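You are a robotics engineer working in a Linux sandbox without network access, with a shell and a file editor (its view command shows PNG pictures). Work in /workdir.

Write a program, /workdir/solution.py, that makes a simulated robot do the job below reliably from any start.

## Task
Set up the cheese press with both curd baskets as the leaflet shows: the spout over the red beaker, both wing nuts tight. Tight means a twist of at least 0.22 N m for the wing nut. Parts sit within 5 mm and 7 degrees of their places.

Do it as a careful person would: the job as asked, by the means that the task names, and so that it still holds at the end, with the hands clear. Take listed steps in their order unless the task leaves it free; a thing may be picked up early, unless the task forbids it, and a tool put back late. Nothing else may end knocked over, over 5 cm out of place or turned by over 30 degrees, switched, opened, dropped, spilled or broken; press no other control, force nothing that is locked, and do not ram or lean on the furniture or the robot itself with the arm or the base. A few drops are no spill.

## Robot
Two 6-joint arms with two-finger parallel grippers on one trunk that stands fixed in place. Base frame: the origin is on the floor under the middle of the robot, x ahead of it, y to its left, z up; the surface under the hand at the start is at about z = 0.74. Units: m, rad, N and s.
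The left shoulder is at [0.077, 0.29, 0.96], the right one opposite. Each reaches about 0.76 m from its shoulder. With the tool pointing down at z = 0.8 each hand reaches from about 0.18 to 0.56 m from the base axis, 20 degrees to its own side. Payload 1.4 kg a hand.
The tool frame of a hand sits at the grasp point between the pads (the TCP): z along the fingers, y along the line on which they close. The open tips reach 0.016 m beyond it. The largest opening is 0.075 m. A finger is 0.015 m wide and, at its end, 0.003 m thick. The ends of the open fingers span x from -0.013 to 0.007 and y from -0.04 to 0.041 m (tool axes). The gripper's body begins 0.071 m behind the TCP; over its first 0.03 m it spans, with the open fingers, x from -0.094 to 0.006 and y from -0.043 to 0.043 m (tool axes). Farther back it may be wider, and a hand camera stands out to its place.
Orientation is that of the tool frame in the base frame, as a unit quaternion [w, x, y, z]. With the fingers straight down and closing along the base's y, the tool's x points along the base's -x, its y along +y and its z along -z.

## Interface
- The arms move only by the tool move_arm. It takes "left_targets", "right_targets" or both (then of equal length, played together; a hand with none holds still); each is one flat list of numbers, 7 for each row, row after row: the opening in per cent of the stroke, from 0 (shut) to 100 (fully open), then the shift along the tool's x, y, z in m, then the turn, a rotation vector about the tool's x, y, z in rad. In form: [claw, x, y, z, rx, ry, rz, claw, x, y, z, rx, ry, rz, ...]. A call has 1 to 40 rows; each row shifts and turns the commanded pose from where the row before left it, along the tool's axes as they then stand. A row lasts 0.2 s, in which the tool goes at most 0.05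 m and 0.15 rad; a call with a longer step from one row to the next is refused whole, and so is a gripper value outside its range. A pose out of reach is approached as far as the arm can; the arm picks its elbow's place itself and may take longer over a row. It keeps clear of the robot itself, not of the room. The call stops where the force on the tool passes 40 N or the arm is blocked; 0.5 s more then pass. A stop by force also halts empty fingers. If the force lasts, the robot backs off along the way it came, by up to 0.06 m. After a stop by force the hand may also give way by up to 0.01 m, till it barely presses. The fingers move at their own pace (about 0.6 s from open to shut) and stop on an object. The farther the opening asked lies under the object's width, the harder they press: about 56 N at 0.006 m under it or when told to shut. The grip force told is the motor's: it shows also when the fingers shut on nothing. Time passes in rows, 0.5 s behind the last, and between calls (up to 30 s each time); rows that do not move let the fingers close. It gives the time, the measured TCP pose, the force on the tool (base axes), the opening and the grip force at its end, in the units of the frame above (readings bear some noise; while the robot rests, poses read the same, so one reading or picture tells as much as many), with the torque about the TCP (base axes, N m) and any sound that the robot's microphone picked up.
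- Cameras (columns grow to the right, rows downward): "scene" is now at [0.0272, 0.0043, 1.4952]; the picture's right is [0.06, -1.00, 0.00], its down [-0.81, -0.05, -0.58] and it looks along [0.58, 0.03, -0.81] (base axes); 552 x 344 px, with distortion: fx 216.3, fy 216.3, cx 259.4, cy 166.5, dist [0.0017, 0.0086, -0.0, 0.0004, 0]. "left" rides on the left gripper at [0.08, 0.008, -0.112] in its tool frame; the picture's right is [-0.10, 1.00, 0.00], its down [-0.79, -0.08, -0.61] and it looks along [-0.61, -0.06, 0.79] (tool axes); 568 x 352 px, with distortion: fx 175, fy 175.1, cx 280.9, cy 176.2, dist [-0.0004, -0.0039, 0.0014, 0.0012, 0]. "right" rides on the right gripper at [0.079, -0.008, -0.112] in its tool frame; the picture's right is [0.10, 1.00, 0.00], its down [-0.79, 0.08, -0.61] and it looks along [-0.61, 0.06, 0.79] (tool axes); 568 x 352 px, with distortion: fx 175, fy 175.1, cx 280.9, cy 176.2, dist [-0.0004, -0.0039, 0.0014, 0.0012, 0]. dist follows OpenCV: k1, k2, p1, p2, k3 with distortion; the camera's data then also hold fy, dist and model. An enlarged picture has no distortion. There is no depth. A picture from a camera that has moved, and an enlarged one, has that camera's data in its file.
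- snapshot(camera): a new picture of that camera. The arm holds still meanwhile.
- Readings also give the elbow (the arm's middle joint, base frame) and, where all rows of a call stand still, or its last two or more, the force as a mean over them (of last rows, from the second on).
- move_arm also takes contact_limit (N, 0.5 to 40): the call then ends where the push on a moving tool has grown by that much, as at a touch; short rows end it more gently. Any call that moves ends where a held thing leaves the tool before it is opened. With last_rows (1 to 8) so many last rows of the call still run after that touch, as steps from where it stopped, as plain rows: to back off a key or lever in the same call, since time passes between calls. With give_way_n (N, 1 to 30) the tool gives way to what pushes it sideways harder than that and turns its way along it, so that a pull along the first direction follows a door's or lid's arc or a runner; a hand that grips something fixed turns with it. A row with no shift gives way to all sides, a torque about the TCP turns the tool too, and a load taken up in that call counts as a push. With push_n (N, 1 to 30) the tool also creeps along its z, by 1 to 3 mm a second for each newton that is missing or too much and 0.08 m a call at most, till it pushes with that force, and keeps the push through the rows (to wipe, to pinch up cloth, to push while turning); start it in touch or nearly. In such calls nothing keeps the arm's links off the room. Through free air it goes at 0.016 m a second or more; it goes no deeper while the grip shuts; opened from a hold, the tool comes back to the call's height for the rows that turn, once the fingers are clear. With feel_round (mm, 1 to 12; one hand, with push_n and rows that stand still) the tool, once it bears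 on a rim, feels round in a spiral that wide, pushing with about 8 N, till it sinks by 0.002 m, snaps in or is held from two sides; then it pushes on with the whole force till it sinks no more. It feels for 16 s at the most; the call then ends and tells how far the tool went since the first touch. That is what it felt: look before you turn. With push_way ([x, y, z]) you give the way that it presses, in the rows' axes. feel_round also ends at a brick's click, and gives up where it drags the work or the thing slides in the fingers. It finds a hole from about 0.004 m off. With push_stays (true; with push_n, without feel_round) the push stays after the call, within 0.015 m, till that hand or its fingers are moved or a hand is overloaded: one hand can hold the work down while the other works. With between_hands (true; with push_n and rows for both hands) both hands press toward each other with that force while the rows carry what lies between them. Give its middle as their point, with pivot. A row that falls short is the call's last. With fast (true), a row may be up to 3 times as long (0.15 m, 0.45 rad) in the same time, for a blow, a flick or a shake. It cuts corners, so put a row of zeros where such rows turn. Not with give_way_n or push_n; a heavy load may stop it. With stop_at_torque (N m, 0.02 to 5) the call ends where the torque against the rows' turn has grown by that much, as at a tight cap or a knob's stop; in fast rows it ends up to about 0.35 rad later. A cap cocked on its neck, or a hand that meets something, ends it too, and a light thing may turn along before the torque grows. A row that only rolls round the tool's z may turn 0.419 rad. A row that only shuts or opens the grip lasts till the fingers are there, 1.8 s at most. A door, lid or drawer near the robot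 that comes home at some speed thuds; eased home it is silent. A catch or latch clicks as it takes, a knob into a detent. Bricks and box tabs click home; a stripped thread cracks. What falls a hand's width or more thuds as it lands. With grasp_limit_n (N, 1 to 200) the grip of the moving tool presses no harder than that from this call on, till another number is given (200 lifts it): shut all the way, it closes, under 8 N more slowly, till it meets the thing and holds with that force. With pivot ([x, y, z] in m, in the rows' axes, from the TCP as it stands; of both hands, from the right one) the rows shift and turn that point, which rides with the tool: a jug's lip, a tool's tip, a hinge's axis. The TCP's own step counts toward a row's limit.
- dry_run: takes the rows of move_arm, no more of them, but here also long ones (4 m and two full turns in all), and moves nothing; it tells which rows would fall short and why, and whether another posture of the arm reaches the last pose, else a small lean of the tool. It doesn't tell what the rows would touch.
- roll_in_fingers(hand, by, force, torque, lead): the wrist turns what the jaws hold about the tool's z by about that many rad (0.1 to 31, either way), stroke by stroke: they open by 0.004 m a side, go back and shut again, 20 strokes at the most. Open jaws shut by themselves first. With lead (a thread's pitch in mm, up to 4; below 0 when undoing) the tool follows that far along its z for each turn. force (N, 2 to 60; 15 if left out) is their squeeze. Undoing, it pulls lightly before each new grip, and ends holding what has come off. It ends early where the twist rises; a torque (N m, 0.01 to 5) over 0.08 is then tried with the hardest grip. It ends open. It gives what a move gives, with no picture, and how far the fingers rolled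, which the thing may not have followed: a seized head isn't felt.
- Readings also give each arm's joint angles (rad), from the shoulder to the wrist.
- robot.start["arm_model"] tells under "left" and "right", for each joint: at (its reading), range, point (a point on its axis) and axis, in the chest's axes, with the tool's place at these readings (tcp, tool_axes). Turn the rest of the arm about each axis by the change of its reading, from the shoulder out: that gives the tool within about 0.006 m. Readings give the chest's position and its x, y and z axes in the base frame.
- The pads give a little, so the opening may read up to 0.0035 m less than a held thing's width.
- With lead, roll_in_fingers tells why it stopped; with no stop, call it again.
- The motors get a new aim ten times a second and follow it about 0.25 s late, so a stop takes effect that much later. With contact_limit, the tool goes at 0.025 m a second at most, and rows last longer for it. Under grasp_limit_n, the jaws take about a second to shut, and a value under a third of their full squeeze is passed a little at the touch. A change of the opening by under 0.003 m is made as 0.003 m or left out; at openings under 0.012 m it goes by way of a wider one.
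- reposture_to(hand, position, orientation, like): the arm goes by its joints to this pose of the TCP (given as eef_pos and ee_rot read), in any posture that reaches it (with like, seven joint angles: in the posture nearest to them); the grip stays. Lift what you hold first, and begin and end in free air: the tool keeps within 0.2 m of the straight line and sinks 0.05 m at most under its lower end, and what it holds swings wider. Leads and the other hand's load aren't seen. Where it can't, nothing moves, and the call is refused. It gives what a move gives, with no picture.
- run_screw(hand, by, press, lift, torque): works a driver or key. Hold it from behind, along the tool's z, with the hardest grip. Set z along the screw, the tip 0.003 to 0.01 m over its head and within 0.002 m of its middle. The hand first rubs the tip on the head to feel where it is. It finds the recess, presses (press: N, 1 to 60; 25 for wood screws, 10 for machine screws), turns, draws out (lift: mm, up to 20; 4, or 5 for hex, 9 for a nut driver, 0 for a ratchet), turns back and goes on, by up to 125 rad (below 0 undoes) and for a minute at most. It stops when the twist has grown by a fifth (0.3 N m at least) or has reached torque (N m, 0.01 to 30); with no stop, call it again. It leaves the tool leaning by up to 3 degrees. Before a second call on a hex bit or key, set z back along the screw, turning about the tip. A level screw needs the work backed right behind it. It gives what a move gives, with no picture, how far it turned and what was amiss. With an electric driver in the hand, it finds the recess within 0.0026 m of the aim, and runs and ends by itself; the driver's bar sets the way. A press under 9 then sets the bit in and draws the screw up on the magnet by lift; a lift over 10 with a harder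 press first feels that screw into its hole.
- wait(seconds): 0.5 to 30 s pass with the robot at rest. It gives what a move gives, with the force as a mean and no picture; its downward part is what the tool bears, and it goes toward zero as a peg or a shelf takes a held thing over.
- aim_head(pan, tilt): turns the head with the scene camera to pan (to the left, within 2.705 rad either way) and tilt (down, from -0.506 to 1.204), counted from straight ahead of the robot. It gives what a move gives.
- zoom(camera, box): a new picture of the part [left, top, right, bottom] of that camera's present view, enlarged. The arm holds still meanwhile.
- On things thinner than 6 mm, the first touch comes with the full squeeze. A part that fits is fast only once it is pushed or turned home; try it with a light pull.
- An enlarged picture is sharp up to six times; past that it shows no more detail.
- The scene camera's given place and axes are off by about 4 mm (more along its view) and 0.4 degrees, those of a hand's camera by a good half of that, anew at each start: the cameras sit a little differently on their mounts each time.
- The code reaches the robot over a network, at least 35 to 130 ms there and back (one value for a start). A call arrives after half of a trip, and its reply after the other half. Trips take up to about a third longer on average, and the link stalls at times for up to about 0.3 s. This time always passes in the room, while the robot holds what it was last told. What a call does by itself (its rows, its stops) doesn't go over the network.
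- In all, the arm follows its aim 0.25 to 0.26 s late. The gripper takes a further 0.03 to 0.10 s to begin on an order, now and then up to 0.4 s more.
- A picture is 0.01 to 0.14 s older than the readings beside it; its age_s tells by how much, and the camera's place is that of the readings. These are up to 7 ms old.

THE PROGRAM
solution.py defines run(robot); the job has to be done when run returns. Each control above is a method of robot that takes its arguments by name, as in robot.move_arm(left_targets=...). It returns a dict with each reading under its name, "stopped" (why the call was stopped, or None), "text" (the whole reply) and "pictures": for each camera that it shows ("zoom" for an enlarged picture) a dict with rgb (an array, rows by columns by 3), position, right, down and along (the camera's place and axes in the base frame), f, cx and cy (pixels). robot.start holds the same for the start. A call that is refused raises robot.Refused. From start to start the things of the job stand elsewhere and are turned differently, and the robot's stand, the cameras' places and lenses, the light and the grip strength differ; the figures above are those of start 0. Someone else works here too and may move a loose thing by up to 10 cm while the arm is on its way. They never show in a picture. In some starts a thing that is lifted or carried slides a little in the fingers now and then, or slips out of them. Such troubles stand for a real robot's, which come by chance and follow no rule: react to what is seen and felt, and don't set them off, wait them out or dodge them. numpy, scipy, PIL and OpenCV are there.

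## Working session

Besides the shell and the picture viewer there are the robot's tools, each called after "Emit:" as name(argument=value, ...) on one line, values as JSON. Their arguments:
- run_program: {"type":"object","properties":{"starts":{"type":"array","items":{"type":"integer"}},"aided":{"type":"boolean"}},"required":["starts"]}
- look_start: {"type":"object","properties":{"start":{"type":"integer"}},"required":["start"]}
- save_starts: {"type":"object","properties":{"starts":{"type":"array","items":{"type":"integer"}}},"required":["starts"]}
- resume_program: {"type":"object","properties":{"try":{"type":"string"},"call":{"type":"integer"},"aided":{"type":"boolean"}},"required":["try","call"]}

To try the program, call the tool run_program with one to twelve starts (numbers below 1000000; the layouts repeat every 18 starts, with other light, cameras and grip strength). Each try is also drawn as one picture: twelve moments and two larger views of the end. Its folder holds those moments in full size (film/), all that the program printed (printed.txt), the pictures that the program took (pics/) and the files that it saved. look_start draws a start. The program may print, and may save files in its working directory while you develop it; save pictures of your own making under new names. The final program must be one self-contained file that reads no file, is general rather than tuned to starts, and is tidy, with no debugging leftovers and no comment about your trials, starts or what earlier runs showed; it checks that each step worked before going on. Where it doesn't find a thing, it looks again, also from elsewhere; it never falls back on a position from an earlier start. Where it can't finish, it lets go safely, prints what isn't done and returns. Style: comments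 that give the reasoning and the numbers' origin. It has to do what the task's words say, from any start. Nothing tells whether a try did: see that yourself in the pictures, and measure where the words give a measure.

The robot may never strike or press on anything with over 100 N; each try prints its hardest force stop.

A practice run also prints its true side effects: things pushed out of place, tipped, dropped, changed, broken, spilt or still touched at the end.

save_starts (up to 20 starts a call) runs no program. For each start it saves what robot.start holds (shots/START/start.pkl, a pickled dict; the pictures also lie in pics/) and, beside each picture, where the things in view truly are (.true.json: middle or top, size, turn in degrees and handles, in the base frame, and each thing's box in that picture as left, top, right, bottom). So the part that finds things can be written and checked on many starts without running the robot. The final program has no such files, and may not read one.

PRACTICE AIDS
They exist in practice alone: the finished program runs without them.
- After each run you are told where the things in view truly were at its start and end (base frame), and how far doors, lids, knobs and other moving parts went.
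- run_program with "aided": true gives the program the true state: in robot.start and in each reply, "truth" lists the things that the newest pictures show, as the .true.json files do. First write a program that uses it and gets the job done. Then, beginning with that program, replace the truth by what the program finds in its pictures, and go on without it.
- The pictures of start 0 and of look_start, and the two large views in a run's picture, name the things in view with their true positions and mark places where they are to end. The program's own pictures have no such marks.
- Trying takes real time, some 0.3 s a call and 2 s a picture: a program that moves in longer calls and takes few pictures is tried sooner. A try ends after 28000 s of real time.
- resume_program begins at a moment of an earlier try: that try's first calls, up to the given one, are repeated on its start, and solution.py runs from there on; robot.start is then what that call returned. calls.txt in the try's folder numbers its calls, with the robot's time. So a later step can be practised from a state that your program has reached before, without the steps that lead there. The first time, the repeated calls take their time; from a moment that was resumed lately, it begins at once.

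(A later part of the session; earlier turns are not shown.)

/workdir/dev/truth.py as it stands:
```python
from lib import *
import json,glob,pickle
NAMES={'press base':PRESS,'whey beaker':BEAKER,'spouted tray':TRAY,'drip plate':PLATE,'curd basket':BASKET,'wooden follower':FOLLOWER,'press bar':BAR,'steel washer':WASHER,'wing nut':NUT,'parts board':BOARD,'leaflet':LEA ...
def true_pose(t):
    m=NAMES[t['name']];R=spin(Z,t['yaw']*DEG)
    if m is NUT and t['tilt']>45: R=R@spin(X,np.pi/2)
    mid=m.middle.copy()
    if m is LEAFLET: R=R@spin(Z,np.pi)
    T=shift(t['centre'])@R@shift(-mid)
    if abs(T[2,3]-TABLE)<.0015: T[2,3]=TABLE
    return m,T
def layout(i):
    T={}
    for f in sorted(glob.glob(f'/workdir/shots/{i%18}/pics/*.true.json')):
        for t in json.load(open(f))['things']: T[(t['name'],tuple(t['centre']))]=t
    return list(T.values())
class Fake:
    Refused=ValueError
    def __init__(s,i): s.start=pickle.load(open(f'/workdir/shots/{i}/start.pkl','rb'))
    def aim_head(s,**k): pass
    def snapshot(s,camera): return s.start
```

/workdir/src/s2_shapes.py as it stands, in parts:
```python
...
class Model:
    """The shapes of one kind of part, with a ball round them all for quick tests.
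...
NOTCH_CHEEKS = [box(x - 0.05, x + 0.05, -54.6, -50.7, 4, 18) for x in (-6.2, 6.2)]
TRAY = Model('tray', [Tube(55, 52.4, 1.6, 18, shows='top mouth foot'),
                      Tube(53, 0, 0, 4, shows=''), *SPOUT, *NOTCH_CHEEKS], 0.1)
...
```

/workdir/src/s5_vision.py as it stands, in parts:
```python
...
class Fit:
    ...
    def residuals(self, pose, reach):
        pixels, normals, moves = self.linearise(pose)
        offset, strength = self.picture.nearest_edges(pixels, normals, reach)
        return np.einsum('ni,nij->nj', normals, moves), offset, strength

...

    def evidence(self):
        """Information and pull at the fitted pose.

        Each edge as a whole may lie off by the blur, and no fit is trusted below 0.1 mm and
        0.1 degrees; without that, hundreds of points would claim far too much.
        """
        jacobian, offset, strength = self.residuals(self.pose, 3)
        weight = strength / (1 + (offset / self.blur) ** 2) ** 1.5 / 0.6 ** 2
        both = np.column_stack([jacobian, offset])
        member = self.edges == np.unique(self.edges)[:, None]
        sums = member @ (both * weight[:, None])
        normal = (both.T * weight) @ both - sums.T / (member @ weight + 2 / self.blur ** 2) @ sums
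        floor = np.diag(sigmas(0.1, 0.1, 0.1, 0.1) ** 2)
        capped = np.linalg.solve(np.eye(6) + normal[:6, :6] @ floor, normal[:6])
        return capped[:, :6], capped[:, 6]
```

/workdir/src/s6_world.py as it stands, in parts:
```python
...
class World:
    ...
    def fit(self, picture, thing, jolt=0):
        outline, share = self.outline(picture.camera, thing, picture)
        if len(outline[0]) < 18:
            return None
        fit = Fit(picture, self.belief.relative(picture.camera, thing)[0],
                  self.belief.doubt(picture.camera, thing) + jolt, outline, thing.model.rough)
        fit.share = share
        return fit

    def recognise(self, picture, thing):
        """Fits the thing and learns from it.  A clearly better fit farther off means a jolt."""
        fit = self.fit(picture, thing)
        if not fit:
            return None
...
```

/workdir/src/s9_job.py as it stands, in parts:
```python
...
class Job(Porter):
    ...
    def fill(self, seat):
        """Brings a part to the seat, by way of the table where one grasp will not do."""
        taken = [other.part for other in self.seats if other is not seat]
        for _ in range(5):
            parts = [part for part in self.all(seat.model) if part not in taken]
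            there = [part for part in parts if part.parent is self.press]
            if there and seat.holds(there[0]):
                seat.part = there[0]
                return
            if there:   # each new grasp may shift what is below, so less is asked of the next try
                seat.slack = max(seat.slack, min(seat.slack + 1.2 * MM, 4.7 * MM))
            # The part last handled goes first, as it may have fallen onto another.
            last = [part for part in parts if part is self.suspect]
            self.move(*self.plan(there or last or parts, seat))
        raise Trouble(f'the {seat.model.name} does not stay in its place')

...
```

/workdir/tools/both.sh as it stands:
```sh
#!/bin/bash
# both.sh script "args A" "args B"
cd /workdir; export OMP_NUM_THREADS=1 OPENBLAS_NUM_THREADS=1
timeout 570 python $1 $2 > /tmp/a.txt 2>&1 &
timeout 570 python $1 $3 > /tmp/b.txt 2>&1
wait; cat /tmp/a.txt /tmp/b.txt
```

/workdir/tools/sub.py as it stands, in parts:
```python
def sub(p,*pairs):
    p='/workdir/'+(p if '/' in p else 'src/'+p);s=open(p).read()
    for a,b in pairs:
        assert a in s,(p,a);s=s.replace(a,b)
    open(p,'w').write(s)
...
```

```bash
cd /workdir; cat tools/sub.py; cat dev/data.py; tools/both.sh dev/t64.py 0 1
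```

```text
def sub(p,*pairs):
    p='/workdir/'+(p if '/' in p else 'src/'+p);s=open(p).read()
    for a,b in pairs:
        assert a in s,(p,a);s=s.replace(a,b)
    open(p,'w').write(s)
def cut(p,start,end,new):
    p='/workdir/'+(p if '/' in p else 'src/'+p);s=open(p).read();a=s.index(start);b=s.index(end,a) if end else len(s)
    open(p,'w').write(s[:a]+new+s[b:])
from truth import *
class Replay(Fake):
    """Scene zooms cut from the stored 3x tiles."""
        d=s.d=pickle.load(open(path,'rb'));s.start=d['start'];s.plain=d['plain'];p=s.plain['pictures']['scene'];s.f=p['f'];s.c=np.array([p['cx'],p['cy']])
        s.tiles=[(cv2.imdecode(t['rgb'],1),t['f'],np.array([t['cx'],t['cy']])) for b,t in d['tiles']];s.n=0
    def snapshot(s,camera): return s.plain
    def zoom(s,camera,box):
        s.n+=1;k=552/(box[2]-box[0]);f=s.f*k;c=(s.c+.5-box[:2])*k-.5;out=np.zeros((344,552,3),np.uint8)
        for im,tf,tc in s.tiles:
            M=np.c_[np.eye(2)*f/tf,c-tc*f/tf];w=cv2.warpAffine(im,M,(552,344),flags=cv2.INTER_LINEAR,borderMode=cv2.BORDER_REPLICATE);m=cv2.warpAffine(np.ones(im.shape[:2],np.uint8),M,(552,344),flags=cv2.INTER_NEAREST)>0;out[m]=w[m]
        return {'pictures':{'zoom':dict(s.plain['pictures']['scene'],rgb=out,f=f,cx=c[0],cy=c[1])}}
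def load(path):
    r=Replay(path);w=Job(r)
    for a,q in zip(w.arms,r.d['joints']): a.joints=q
    return r,w
PATHS=sorted(glob.glob('/workdir/runs/02[89]_start*/data.pkl'))

class RunReplay(Replay):
    """The first panorama of a run."""
    def __init__(s,run):
        d=f'/workdir/runs/{run}/pics/';i=int(run.split('start')[1].split('_')[0]);s.start=pickle.load(open(f'/workdir/shots/{i%18}/start.pkl','rb'))
        def pic(n):
            j=json.load(open(n[:-3]+'json'));j['rgb']=cv2.imread(n)[...,::-1].copy();return j
        p=pic(d+'002_scene.png');s.plain={'pictures':{'scene':p}};s.f=p['f'];s.c=np.array([p['cx'],p['cy']]);s.n=0
        z=[pic(n) for n in sorted(glob.glob(d+'*_zoom.png'))[1:10]]
        s.all=[(t['rgb'],t['f'],np.array([t['cx'],t['cy']])) for t in z];s.tiles=s.all
        s.d={'joints':[parked(type('A',(),{'sign':k})) for k in(1,-1)],'truth':layout(i)}
def load_run(run):
    r=RunReplay(run);w=Job(r)
    for a,q in zip(w.arms,r.d['joints']): a.joints=q
    return r,w
PALETTE=np.zeros((64,3),np.uint8);PALETTE[[1,2,4,8,16,32,6,12]]=[(160,60,0),(230,230,230),(60,140,220),(0,255,255),(0,0,255),(60,60,60),(200,200,255),(0,200,120)]
search real|phantom 0:0.32/81|0.23/62 4:0.58/103|0.30/91 10:-|0.31/96 13:0.67/63|0.28/60 17:0.66/83|0.29/92 7:0.54/96|0.20/71 1:0.61/92|0.29/96 19:0.57/98|0.29/96 23:0.54/96|0.21/68 28:-|0.33/96 32:0.55/106|0.30/83
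hand 72 real [0.16 0.64 0.69 0.73] n [36.  65.5] 8deg [0.29 0.38 0.81] 70deg [0.22 0.32 0.35]
scene 29 real [0.06 0.49 0.62 0.67] n [69. 96.] 8deg [0.33 0.44 0.73] 70deg [0.19 0.28 0.32]
search real|phantom 3:0.57/103|0.25/90 6:0.53/104|0.26/101 11:0.54/104|0.30/91 14:0.56/117|0.30/89 2:0.33/110|0.27/76 8:0.59/132|0.24/99 18:0.39/78|0.26/85 20:0.35/86|0.30/60 26:0.55/146|0.25/108 31:0.74/69|0.23/87 35:0.67/81|0.34/91
hand 75 real [0.17 0.55 0.67 0.72] n [44. 69.] 8deg [0.28 0.35 0.48] 70deg [0.21 0.28 0.32]
scene 25 real [0.52 0.59 0.63 0.67] n [70. 99.] 8deg [0.34 0.45 0.63] 70deg [0.18 0.24 0.31]
```

```bash
cd /workdir; python - <<'E'
import sys; sys.path.insert(0,'tools')
from sub import *
sub('s5_vision.py',('''    def evidence(self):
''','''    def matches(self):
        """How well each point lies on an edge of the picture, from 0 to 1."""
        _, offset, strength = self.residuals(self.pose, 3)
        return strength * np.exp(-0.5 * (offset / self.blur) ** 2)

    def evidence(self):
'''))
sub('s6_world.py',('''        fit.share = share
        return fit
''','''        fit.share = share
        # Only the spout tells the tray from the drip plate, where it matches 0.35 at most.
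        spout = fit.edges >= BOWL_EDGES
        if thing.model is TRAY and spout.sum() > 15:
            fit.score = min(fit.score, fit.matches()[spout].mean() + 0.05)
        return fit
'''))
sub('s2_shapes.py',('''TRAY = Model('tray', [''','''BOWL_EDGES = 3      # the tray's first edges are those of its bowl
TRAY = Model('tray', ['''))
E
N=6 tools/both.sh dev/t17.py "0 1 2 3 4 5 6 7 8 9 10" "11 12 13 14 15 16 17 18 19 20 21"
```

```text
0 pre176p/127p lea148p/- bas180p/127 bas169p/126 tra120/94!MISS2 dri145p/172pE187/0 8s 198
3 pre174p/127p lea145p/- bas183p/125 bas183p/126 tra158p/96 dri160p/- 9s 227
4 pre178p/146(4s) lea161p/-(6s) bas183p/131 bas181p/131 tra159p/102(11s) dri152p/- 26s 244
6 pre179p/131p lea163p/- bas168p/123 bas162p/122 tra144p/89 dri148p/- 10s 250
10 pre171p/121p lea124p/157pE110/180 bas184p/121 bas183p/121 tra-/95!MISS3 dri159p/164pE314/0 9s 262
11 pre176p/128p lea158p/- bas165p/130 bas149p/131 tra156p/108 dri151p/- 8s 262
13 pre169p/145 lea156p/- bas183p/116 bas182p/106 tra166p/103 dri144p/- 9s 269
14 pre172p/125p lea165p/- bas182p/125 bas181p/119 tra158p/97 dri165p/- 8s 271
17 pre172p/128p lea119/158pE113/180 bas189p/128 bas184p/127 tra160p/102 dri171p/- 10s 271
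2 pre171p/125p lea164p/- bas171p/126 bas165p/125 tra101/92!MISS3 dri166p/172pE174/0 11s 271
7 pre177p/129p(5s) lea138p/-(5s) bas178p/111 bas176p/114 tra148p/87(10s) dri147p/90 24s 271
8 pre178p/127p lea162p/- bas178p/128 bas177p/127 tra158p/89 dri157p/- 9s 198
1 pre166p/119 lea162p/- bas181p/124 bas179p/124 tra162p/100 dri145p/- 10s 235
18 pre178p/126p lea142p/- bas183p/125 bas182p/123 tra131/96!MISS2 dri166p/176pE193/0 9s 249
19 pre170p/122p lea160p/- bas189p/113 bas186p/114 tra159p/95 dri171p/- 9s 259
20 pre172p/120p lea162p/-(5s) bas185p/130 bas184p/129 tra117/91!MISS4(7s) dri167p/175pE166/0 20s 269
23 pre183p/124p(4s) lea164p/-(4s) bas183p/116 bas181p/116 tra149p/97(6s) dri143p/- 18s 274
26 pre177p/134p lea159p/- bas188p/124 bas184p/125 tra151p/87 dri162p/- 9s 275
28 pre173p/126p lea134p/-(4s) bas187p/114 bas186p/125 tra-/91!MISS4(9s) dri172p/175pE317/0 20s 284
31 pre173p/123p lea138p/- bas186p/100 bas185p/101 tra169p/116(5s) dri158p/96 13s 293
32 pre171p/127p lea162p/- bas184p/120 bas183p/120 tra158p/96 dri167p/- 10s 303
35 pre169p/122 lea160p/- bas185p/123 bas185p/123 tra164p/101 dri168p/- 11s 322
```

```bash
cd /workdir; cat tools/lg.sh; for s in 120 131 121 129; do echo == $s; grep -n -i "trouble" runs/053_start$s/log.txt | cut -c1-170 | head; done
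```

```text
#!/bin/bash
# lg.sh run from to [pattern]  -> log lines between calls
awk -v a=$2 -v b=$3 '{n=substr($0,2,4)+0; if(n>=a&&n<=b) print}' /workdir/runs/$1/log.txt | grep -E "${4:-.}" | sed -E 's/^\[ *([0-9]+) +[0-9]+s +[0-9]+\]/\1/; s/ +/ /g; s/\[ /[/g' | cut -c1-${W:-170}
== 120
== 131
875:[1470  1492s 1900] !! TROUBLE the wing nut does not stay in its place @ fill:648
== 121
88:[ 175   191s  260] !! TROUBLE the tray is not where it was @ pick_up:387 < move:364
127:[ 226   250s  332] !! TROUBLE the left arm finds no free way @ route:253 < travel:274 < set_down:426 < move:366
== 129
344:[ 441   505s  627] !! TROUBLE the fingers met something on their way round the bar @ pick_up:391 < move:364
882:[1114  1295s 1711] !! TROUBLE the left arm was stopped in row 1 (left hand): the held thing left the tool; the commanded pose is now the measured one @ send:228 < sen
```

```bash
cd /workdir; cat runs/053_start120/printed.txt | tail -8 | cut -c1-200; echo; W=150 tools/lg.sh 053_start131 1150 1500 "move|MOVE|TROUBLE|STACK|let|grip|plan|fill" | tail -60
```

```text
The press is set up.

1161 grip left 58.0 -> 57.9 0.0N
1168 grip left 0.0 -> 42.7 57.3N
1183 grip left 58.0 -> 57.8 0.0N
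1186 grip left 58.0 -> 57.8 0.1N
1188 STACK screw | bea 0.0,0.7 tra -0.2,0.4/0 bas 0.6,0.0 fol -0.4,1.0 pla -0.4,-1.0 bas 0.6,0.0 fol 0.6,0.0
1188 >> fill wing nut
1188 >> move wing nut [0.626 -0.287 0.748] right pinch 3 cost 6.4 lean 30 tilt 90 roll 0 to chassis [0.608 -0.281 0.748] tilt 90
1213 grip right 0.0 -> 14.4 33.8N
1234 grip right 42.0 -> 42.1 0.0N
1246 == moved wing nut off seat [-1.7 0.1 2. ] [0.1 -4.5 -16.7] | est-true [-2.7 -5.1 0.6] true [0.607, -0.263, 0.748] tilt 90 yaw -159.0
1247 STACK wing nut | bea 0.0,0.7 tra -0.2,0.4/0 bas 0.6,0.0 fol -0.4,1.0 pla -0.4,-1.0 bas 0.6,0.0 fol 0.6,0.0
1247 >> move wing nut [0.608 -0.279 0.748] right pinch 3 cost 6.6 lean 30 tilt 89 roll -17 to chassis [0.498 -0.224 0.748] tilt 90
1265 grip right 0.0 -> 14.6 30.1N
1283 grip right 42.0 -> 42.2 0.1N
1295 == moved wing nut off seat [-2.6 0.2 -1.2] [0.7 -9. -15.7] | est-true [-2.1 -6.7 0.7] true [0.505, -0.207, 0.748] tilt 90 yaw 167.0
1296 STACK wing nut | bea 0.0,0.7 tra -0.2,0.4/0 bas 0.6,0.0 fol -0.4,1.0 pla -0.4,-1.0 bas 0.6,0.0 fol 0.6,0.0
1296 >> move wing nut [0.5 -0.225 0.749] right pinch 1 cost 5.1 lean 4 tilt 89 roll -16 to chassis [0.491 -0.185 0.748] tilt 90
1319 grip right 0.0 -> 42.2 32.1N
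1336 grip right 58.0 -> 58.1 0.1N
1348 == moved wing nut off seat [0.3 0.3 -1. ] [-0.5 -0.1 -16. ] | est-true [-2. -6.5 0.7] true [0.483, -0.176, 0.748] tilt 90 yaw -104.0
1349 STACK wing nut | bea 0.0,0.7 tra -0.2,0.4/0 bas 0.6,0.0 fol -0.4,1.0 pla -0.4,-1.0 bas 0.6,0.0 fol 0.6,0.0
1349 >> move wing nut [0.492 -0.185 0.749] right pinch 0 cost 2.4 lean 44 tilt 89 roll -16 to chassis [0.488 -0.1 0.74 ] tilt 0
1362 grip right 0.0 -> 42.1 32.3N
1379 grip right 58.0 -> 58.1 0.0N
1387 == moved wing nut off seat [-3.4 0.5 -0.2] [0.2 -0.2 -16.3] | est-true [-1.8 -4.8 0.3] true [0.493, -0.095, 0.751] tilt 0 yaw 173.0
1388 STACK wing nut | bea 0.0,0.7 tra -0.2,0.4/0 bas 0.6,0.0 fol -0.4,1.0 pla -0.4,-1.0 bas 0.6,0.0 fol 0.6,0.0
1388 >> move wing nut [0.491 -0.1 0.74 ] right pinch 0 cost 1.3 lean 25 tilt 0 roll 0 to press [0.42 -0.033 0.953] tilt 1
1407 grip right 0.0 -> 43.0 32.4N
1461 grip right 58.0 -> 58.1 0.1N
1469 == moved wing nut off seat [0. 0.1 1. ] [-0.9 -0.2 30.6] | est-true [-0.2 -6.1 1.5] true [0.418, -0.028, 0.964] tilt 0 yaw 119.0
1470 STACK wing nut | bea 0.0,0.7 tra -0.2,0.4/0 bas 0.6,0.0 fol -0.4,1.0 pla -0.4,-1.0 bas 0.6,0.0 fol 0.6,0.0
1470 !! TROUBLE the wing nut does not stay in its place @ fill:648
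1474 >> fill wing nut
1495 grip right 0.0 -> 42.7 57.0N
1498 grip right 58.0 -> 57.8 0.0N
```

```bash
cd /workdir; W=170 tools/lg.sh 053_start121 160 260 | tail -60; echo; W=170 tools/lg.sh 053_start129 425 450
```

```text
179 fit scene press n=305 sc=0.76 d=[0.1 0.2 -0.1] [0. -0. 0.1] chi=1.3 sig=[0.3 0.2 0.4]
180 fit scene basket n=303 sc=0.90 d=[-0.1 -0.1 0.2] [0. -0. 0.] chi=0.4 sig=[0.4 0.3 0.6]
181 fit scene basket n=252 sc=0.88 d=[-0.4 -0.2 0.4] [0. -0.1 0. ] chi=1.1 sig=[0.7 0.3 0.7]
181 >> lose tray
182 fit scene drip plate n=228 sc=0.91 d=[0.2 0.1 -0.2] [-0. 0. 0.] chi=1.4 sig=[0.6 0.2 0.7]
183 fit scene bar n=254 sc=0.93 d=[0.4 -0.6 -0.8] [-0.2 -0.1 0. ] chi=1.1 sig=[0.6 0.6 0.9]
184 fit scene follower n=170 sc=0.85 d=[-0.1 -0.1 0.2] [0.1 -0.1 0. ] chi=0.6 sig=[0.4 0.4 0.7]
185 fit scene follower n=146 sc=0.81 d=[-0.3 -0.3 0.4] [0.1 -0.1 0. ] chi=1.1 sig=[0.7 0.5 0.8]
186 fit scene parts board n=301 sc=0.90 d=[0. 0.1 -0.1] [0.4 -0.1 0. ] chi=1.3 sig=[0.3 0.5 0.7]
187 fit scene washer n=42 sc=0.95 d=[-0. 0. 0.] [0. -0. -0.] chi=0.1 sig=[0.5 0.3 0.7]
188 fit scene washer n=40 sc=0.87 d=[-0. 0. 0.] [0. -0. -0.] chi=0.0 sig=[0.5 0.3 0.7]
189 fit scene wing nut n=72 sc=0.73 d=[0. 0. 0.] [-0.1 0. -0.1] chi=0.2 sig=[0.5 0.8 0.6]
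190 fit scene wing nut n=92 sc=0.80 d=[0. 0. 0.] [0. -0.2 0.1] chi=0.2 sig=[0.2 0.7 0.4]
190 >> survey 
201 find scene tray [0.523 -0.12 0.74 ] tilt 0 | est-true [-0.2 1. 0. ] true [0.533, -0.119, 0.749] tilt 0 yaw 100.0
201 >> lose tray
202 travel right to [0.526 -0.052 0.865] q [0.41 1. -0.77 -0.53 0.15 -0.54]
203 fit right tray n=350 sc=0.79 d=[-0.9 0.4 0.4] [-0. 0.3 0.2] chi=0.2 sig=[6.3 6.2 3.2]
203 fit right tray n=350 sc=0.79 d=[-0.9 0.4 0.4] [-0. 0.3 0.2] chi=0.2 sig=[6.3 6.2 3.2]
203 match right tray 1 poses True tilt 0 | est-true [-1. 1.4 0.3] true [0.533, -0.119, 0.749] tilt 0 yaw 100.0
203 >> fill tray
203 CHECKPOINT cp0203 call 203
203 >> move tray [0.522 -0.119 0.74 ] left pinch 0 cost 4.5 lean -30 tilt 0 roll -0 to press [0.535 0.099 0.798] tilt 0
204 travel right to [0.089 -0.596 1.065] q [-1.5 0.01 -0.11 -0.3 0. -0. ]
206 travel left to [0.499 -0.071 0.81 ] q [-0.91 1.2 -0.75 -0.64 0.5 -1.94]
208 settle left miss [0.5 -0.9 0.2] 0.21
213 fit left tray n=296 sc=0.78 d=[1.7 -1.5 5.1] [-0.5 -0.3 0. ] chi=2.3 sig=[2. 2. 2.3]
214 settle left miss [1.1 0.1 -0.2] 0.26
217 fit left tray n=317 sc=0.84 d=[-0.1 0.2 0.3] [-0.1 0.1 -0. ] chi=1.2 sig=[0.4 0.3 0.5]
218 settle left miss [-0.5 0.5 -2. ] 0.25
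223 lower left above -0.0 miss [-0.7 1.3 0. ] F [2.2, -4.6, 0.1]
224 grip left 0.0 -> 2.2 60.7N
226 fit left tray n=280 sc=0.82 d=[2. -2.6 -0.3] [1.2 -1.3 -1.4] chi=2.4 sig=[1.7 1.8 2. ]
226 arrival lean -29 slid [3.6 1. -4. ] [-1.1 -1. -2.2]
226 !! TROUBLE the left arm finds no free way @ route:253 < travel:274 < set_down:426 < move:366
226 >> recover 
226 >> clear_hands 
227 >> put_away left
230 fit left tray n=305 sc=0.83 d=[-0. 0.1 -0.5] [0.2 -0. 0. ] chi=3.0 sig=[0.1 0.1 0.3]
230 arrival lean -29 slid [3.5 0.9 -3.9] [-1.3 -1. -2.4]
231 travel left to [0.428 -0.073 0.792] q [-1.02 1.1 -0.5 -0.69 0.5 -1.69]
232 settle left miss [0.3 -1.7 0.5] 0.19
242 lower left above 12.3 miss [-0.6 1.7 -12.3] F [0.3, -1.5, 1.8]
244 grip left 18.0 -> 18.2 0.0N
246 fit left tray n=294 sc=0.82 d=[-0.6 0.2 2.8] [-0.4 -0. -0. ] chi=2.4 sig=[2.6 2.4 1.3]
248 travel left to [0.079 0.612 1.07 ] q [1.5 0. -0.1 -0.31 -0. -0.01]
249 fit scene press n=306 sc=0.76 d=[0.1 0. -0.1] [-0. -0. 0.] chi=0.6 sig=[0.3 0.1 0.3]
250 fit scene basket n=303 sc=0.89 d=[-0.1 -0. 0.1] [0. -0. 0.] chi=0.2 sig=[0.3 0.2 0.6]
251 fit scene basket n=252 sc=0.88 d=[-0.2 -0.1 0.2] [0. -0. 0.] chi=0.6 sig=[0.6 0.3 0.6]
252 fit scene drip plate n=228 sc=0.91 d=[0.2 0. -0.2] [-0. 0. 0.] chi=0.9 sig=[0.5 0.1 0.6]
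253 fit scene bar n=254 sc=0.93 d=[0.3 -0.4 -0.6] [-0.2 -0.1 0. ] chi=1.0 sig=[0.5 0.5 0.8]
254 fit scene follower n=170 sc=0.85 d=[-0.1 -0.1 0.2] [0. -0. 0.] chi=0.5 sig=[0.3 0.3 0.7]
255 fit scene follower n=146 sc=0.80 d=[-0.2 -0.2 0.2] [0. -0. 0.] chi=0.6 sig=[0.6 0.4 0.7]
256 fit scene parts board n=301 sc=0.90 d=[0. 0. -0.1] [0.2 -0.1 0. ] chi=1.1 sig=[0.2 0.4 0.6]
257 fit scene washer n=42 sc=0.96 d=[-0. 0. 0.] [-0. -0. -0.] chi=0.1 sig=[0.4 0.3 0.6]
258 fit scene washer n=40 sc=0.87 d=[0. 0. 0.] [0. -0. -0.] chi=0.0 sig=[0.5 0.3 0.6]
259 fit scene wing nut n=72 sc=0.72 d=[0. 0. 0.] [-0. -0. -0.] chi=0.1 sig=[0.4 0.7 0.5]
260 fit scene wing nut n=89 sc=0.80 d=[0. 0. 0.] [0. -0.1 0. ] chi=0.1 sig=[0.2 0.7 0.4]
260 >> lose tray
260 >> survey 

425 grip right 52.0 -> 51.7 0.2N
427 fit right bar n=169 sc=0.95 d=[-0.2 -0.3 0.9] [0.3 0.3 0. ] chi=1.6 sig=[2.3 2.5 0.9]
428 fit scene bar n=198 sc=0.95 d=[1.8 0.3 0.2] [-0.2 0. -0.1] chi=2.1 sig=[0.9 1. 0.4]
428 == moved bar off seat [-0.4 0.2 0.2] [-0.2 -0.1 179.9] | est-true [-1.5 5. 0.2] true [0.403, -0.079, 0.749] tilt 0 yaw 153.0
429 STACK bar | bea 0.0,-1.3 tra -0.4,-0.6/1 bas -0.4,-0.0 fol 0.6,0.0 pla 0.6,-1.0 bas -0.4,-1.0 fol -0.4,-1.0
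429 >> move bar [0.401 -0.074 0.74 ] left pinch 1 cost 2.5 lean 45 tilt 0 roll -0 to press [0.481 0.18 0.925] tilt 1
430 travel right to [0.097 -0.593 1.063] q [-1.5 -0. -0.1 -0.3 0. -0.01]
431 travel left to [0.415 -0.082 0.804] q [-0.86 0.72 0.16 -1.61 0.21 0.31]
433 settle left miss [-0.8 0.1 -2.8] 0.10
434 fit left bar n=404 sc=0.47 d=[0.8 4.1 -0.9] [0.7 0.1 -0.3] chi=5.1 sig=[1.1 1.1 1.1]
436 settle left miss [0.2 -1. -0.4] 0.33
437 fit left bar n=296 sc=0.40 d=[0.2 1.7 -0.5] [0.2 0.1 0. ] chi=4.5 sig=[0.7 0.4 0.4]
437 JOLT left bar n=296 sc=0.49 d=[3.6 -1.3 4.1] [2.1 4.5 1.1] chi=2.8 sig=[4.1 4. 2. ]
438 settle left miss [0.3 -0.1 -0.2] 0.30
441 lower left above 14.9 miss [-5.5 3.7 -14.9] F [-0.4, -0.1, 3.3]
441 !! TROUBLE the fingers met something on their way round the bar @ pick_up:391 < move:364
441 >> recover 
441 >> clear_hands 
442 grip left 52.0 -> 51.7 0.1N
444 travel left to [0.075 0.62 1.07 ] q [1.49 0. -0.09 -0.32 0. 0. ]
445 fit scene press n=371 sc=0.75 d=[0.1 0.1 -0. ] [-0. 0. -0.] chi=0.7 sig=[0.2 0.3 0.2]
445 >> lose bar
446 fit scene parts board n=298 sc=0.79 d=[0.2 0. -0.3] [0.1 0.1 -0. ] chi=0.9 sig=[0.2 0.4 0.6]
447 fit scene washer n=48 sc=0.97 d=[-0. 0. 0.] [-0. -0. -0.] chi=0.1 sig=[0.3 0.2 0.6]
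448 fit scene washer n=48 sc=0.88 d=[-0.1 -0. 0. ] [0. -0. 0.] chi=0.5 sig=[0.4 0.2 0.6]
449 fit scene wing nut n=108 sc=0.59 d=[0. -0. -0.] [-0. 0. 0.] chi=0.3 sig=[0.5 0.6 0.1]
450 fit scene wing nut n=115 sc=0.78 d=[-0. -0.1 0.1] [0.1 -0.1 0. ] chi=0.7 sig=[0.2 0.6 0.2]
450 >> survey 
```

```bash
cd /workdir; python - <<'E'
import sys; sys.path.insert(0,'tools')
from sub import *
sub('s9_job.py',('''        for _ in range(5):
            parts = [''','''        for _ in range(7):
            parts = ['''))
E
cp tools/stub_full.py solution.py; cat solution.py
```

```text
import sys;sys.path.insert(0,'/workdir/dev')
from hooks import full
def run(robot):
    full(robot)
```

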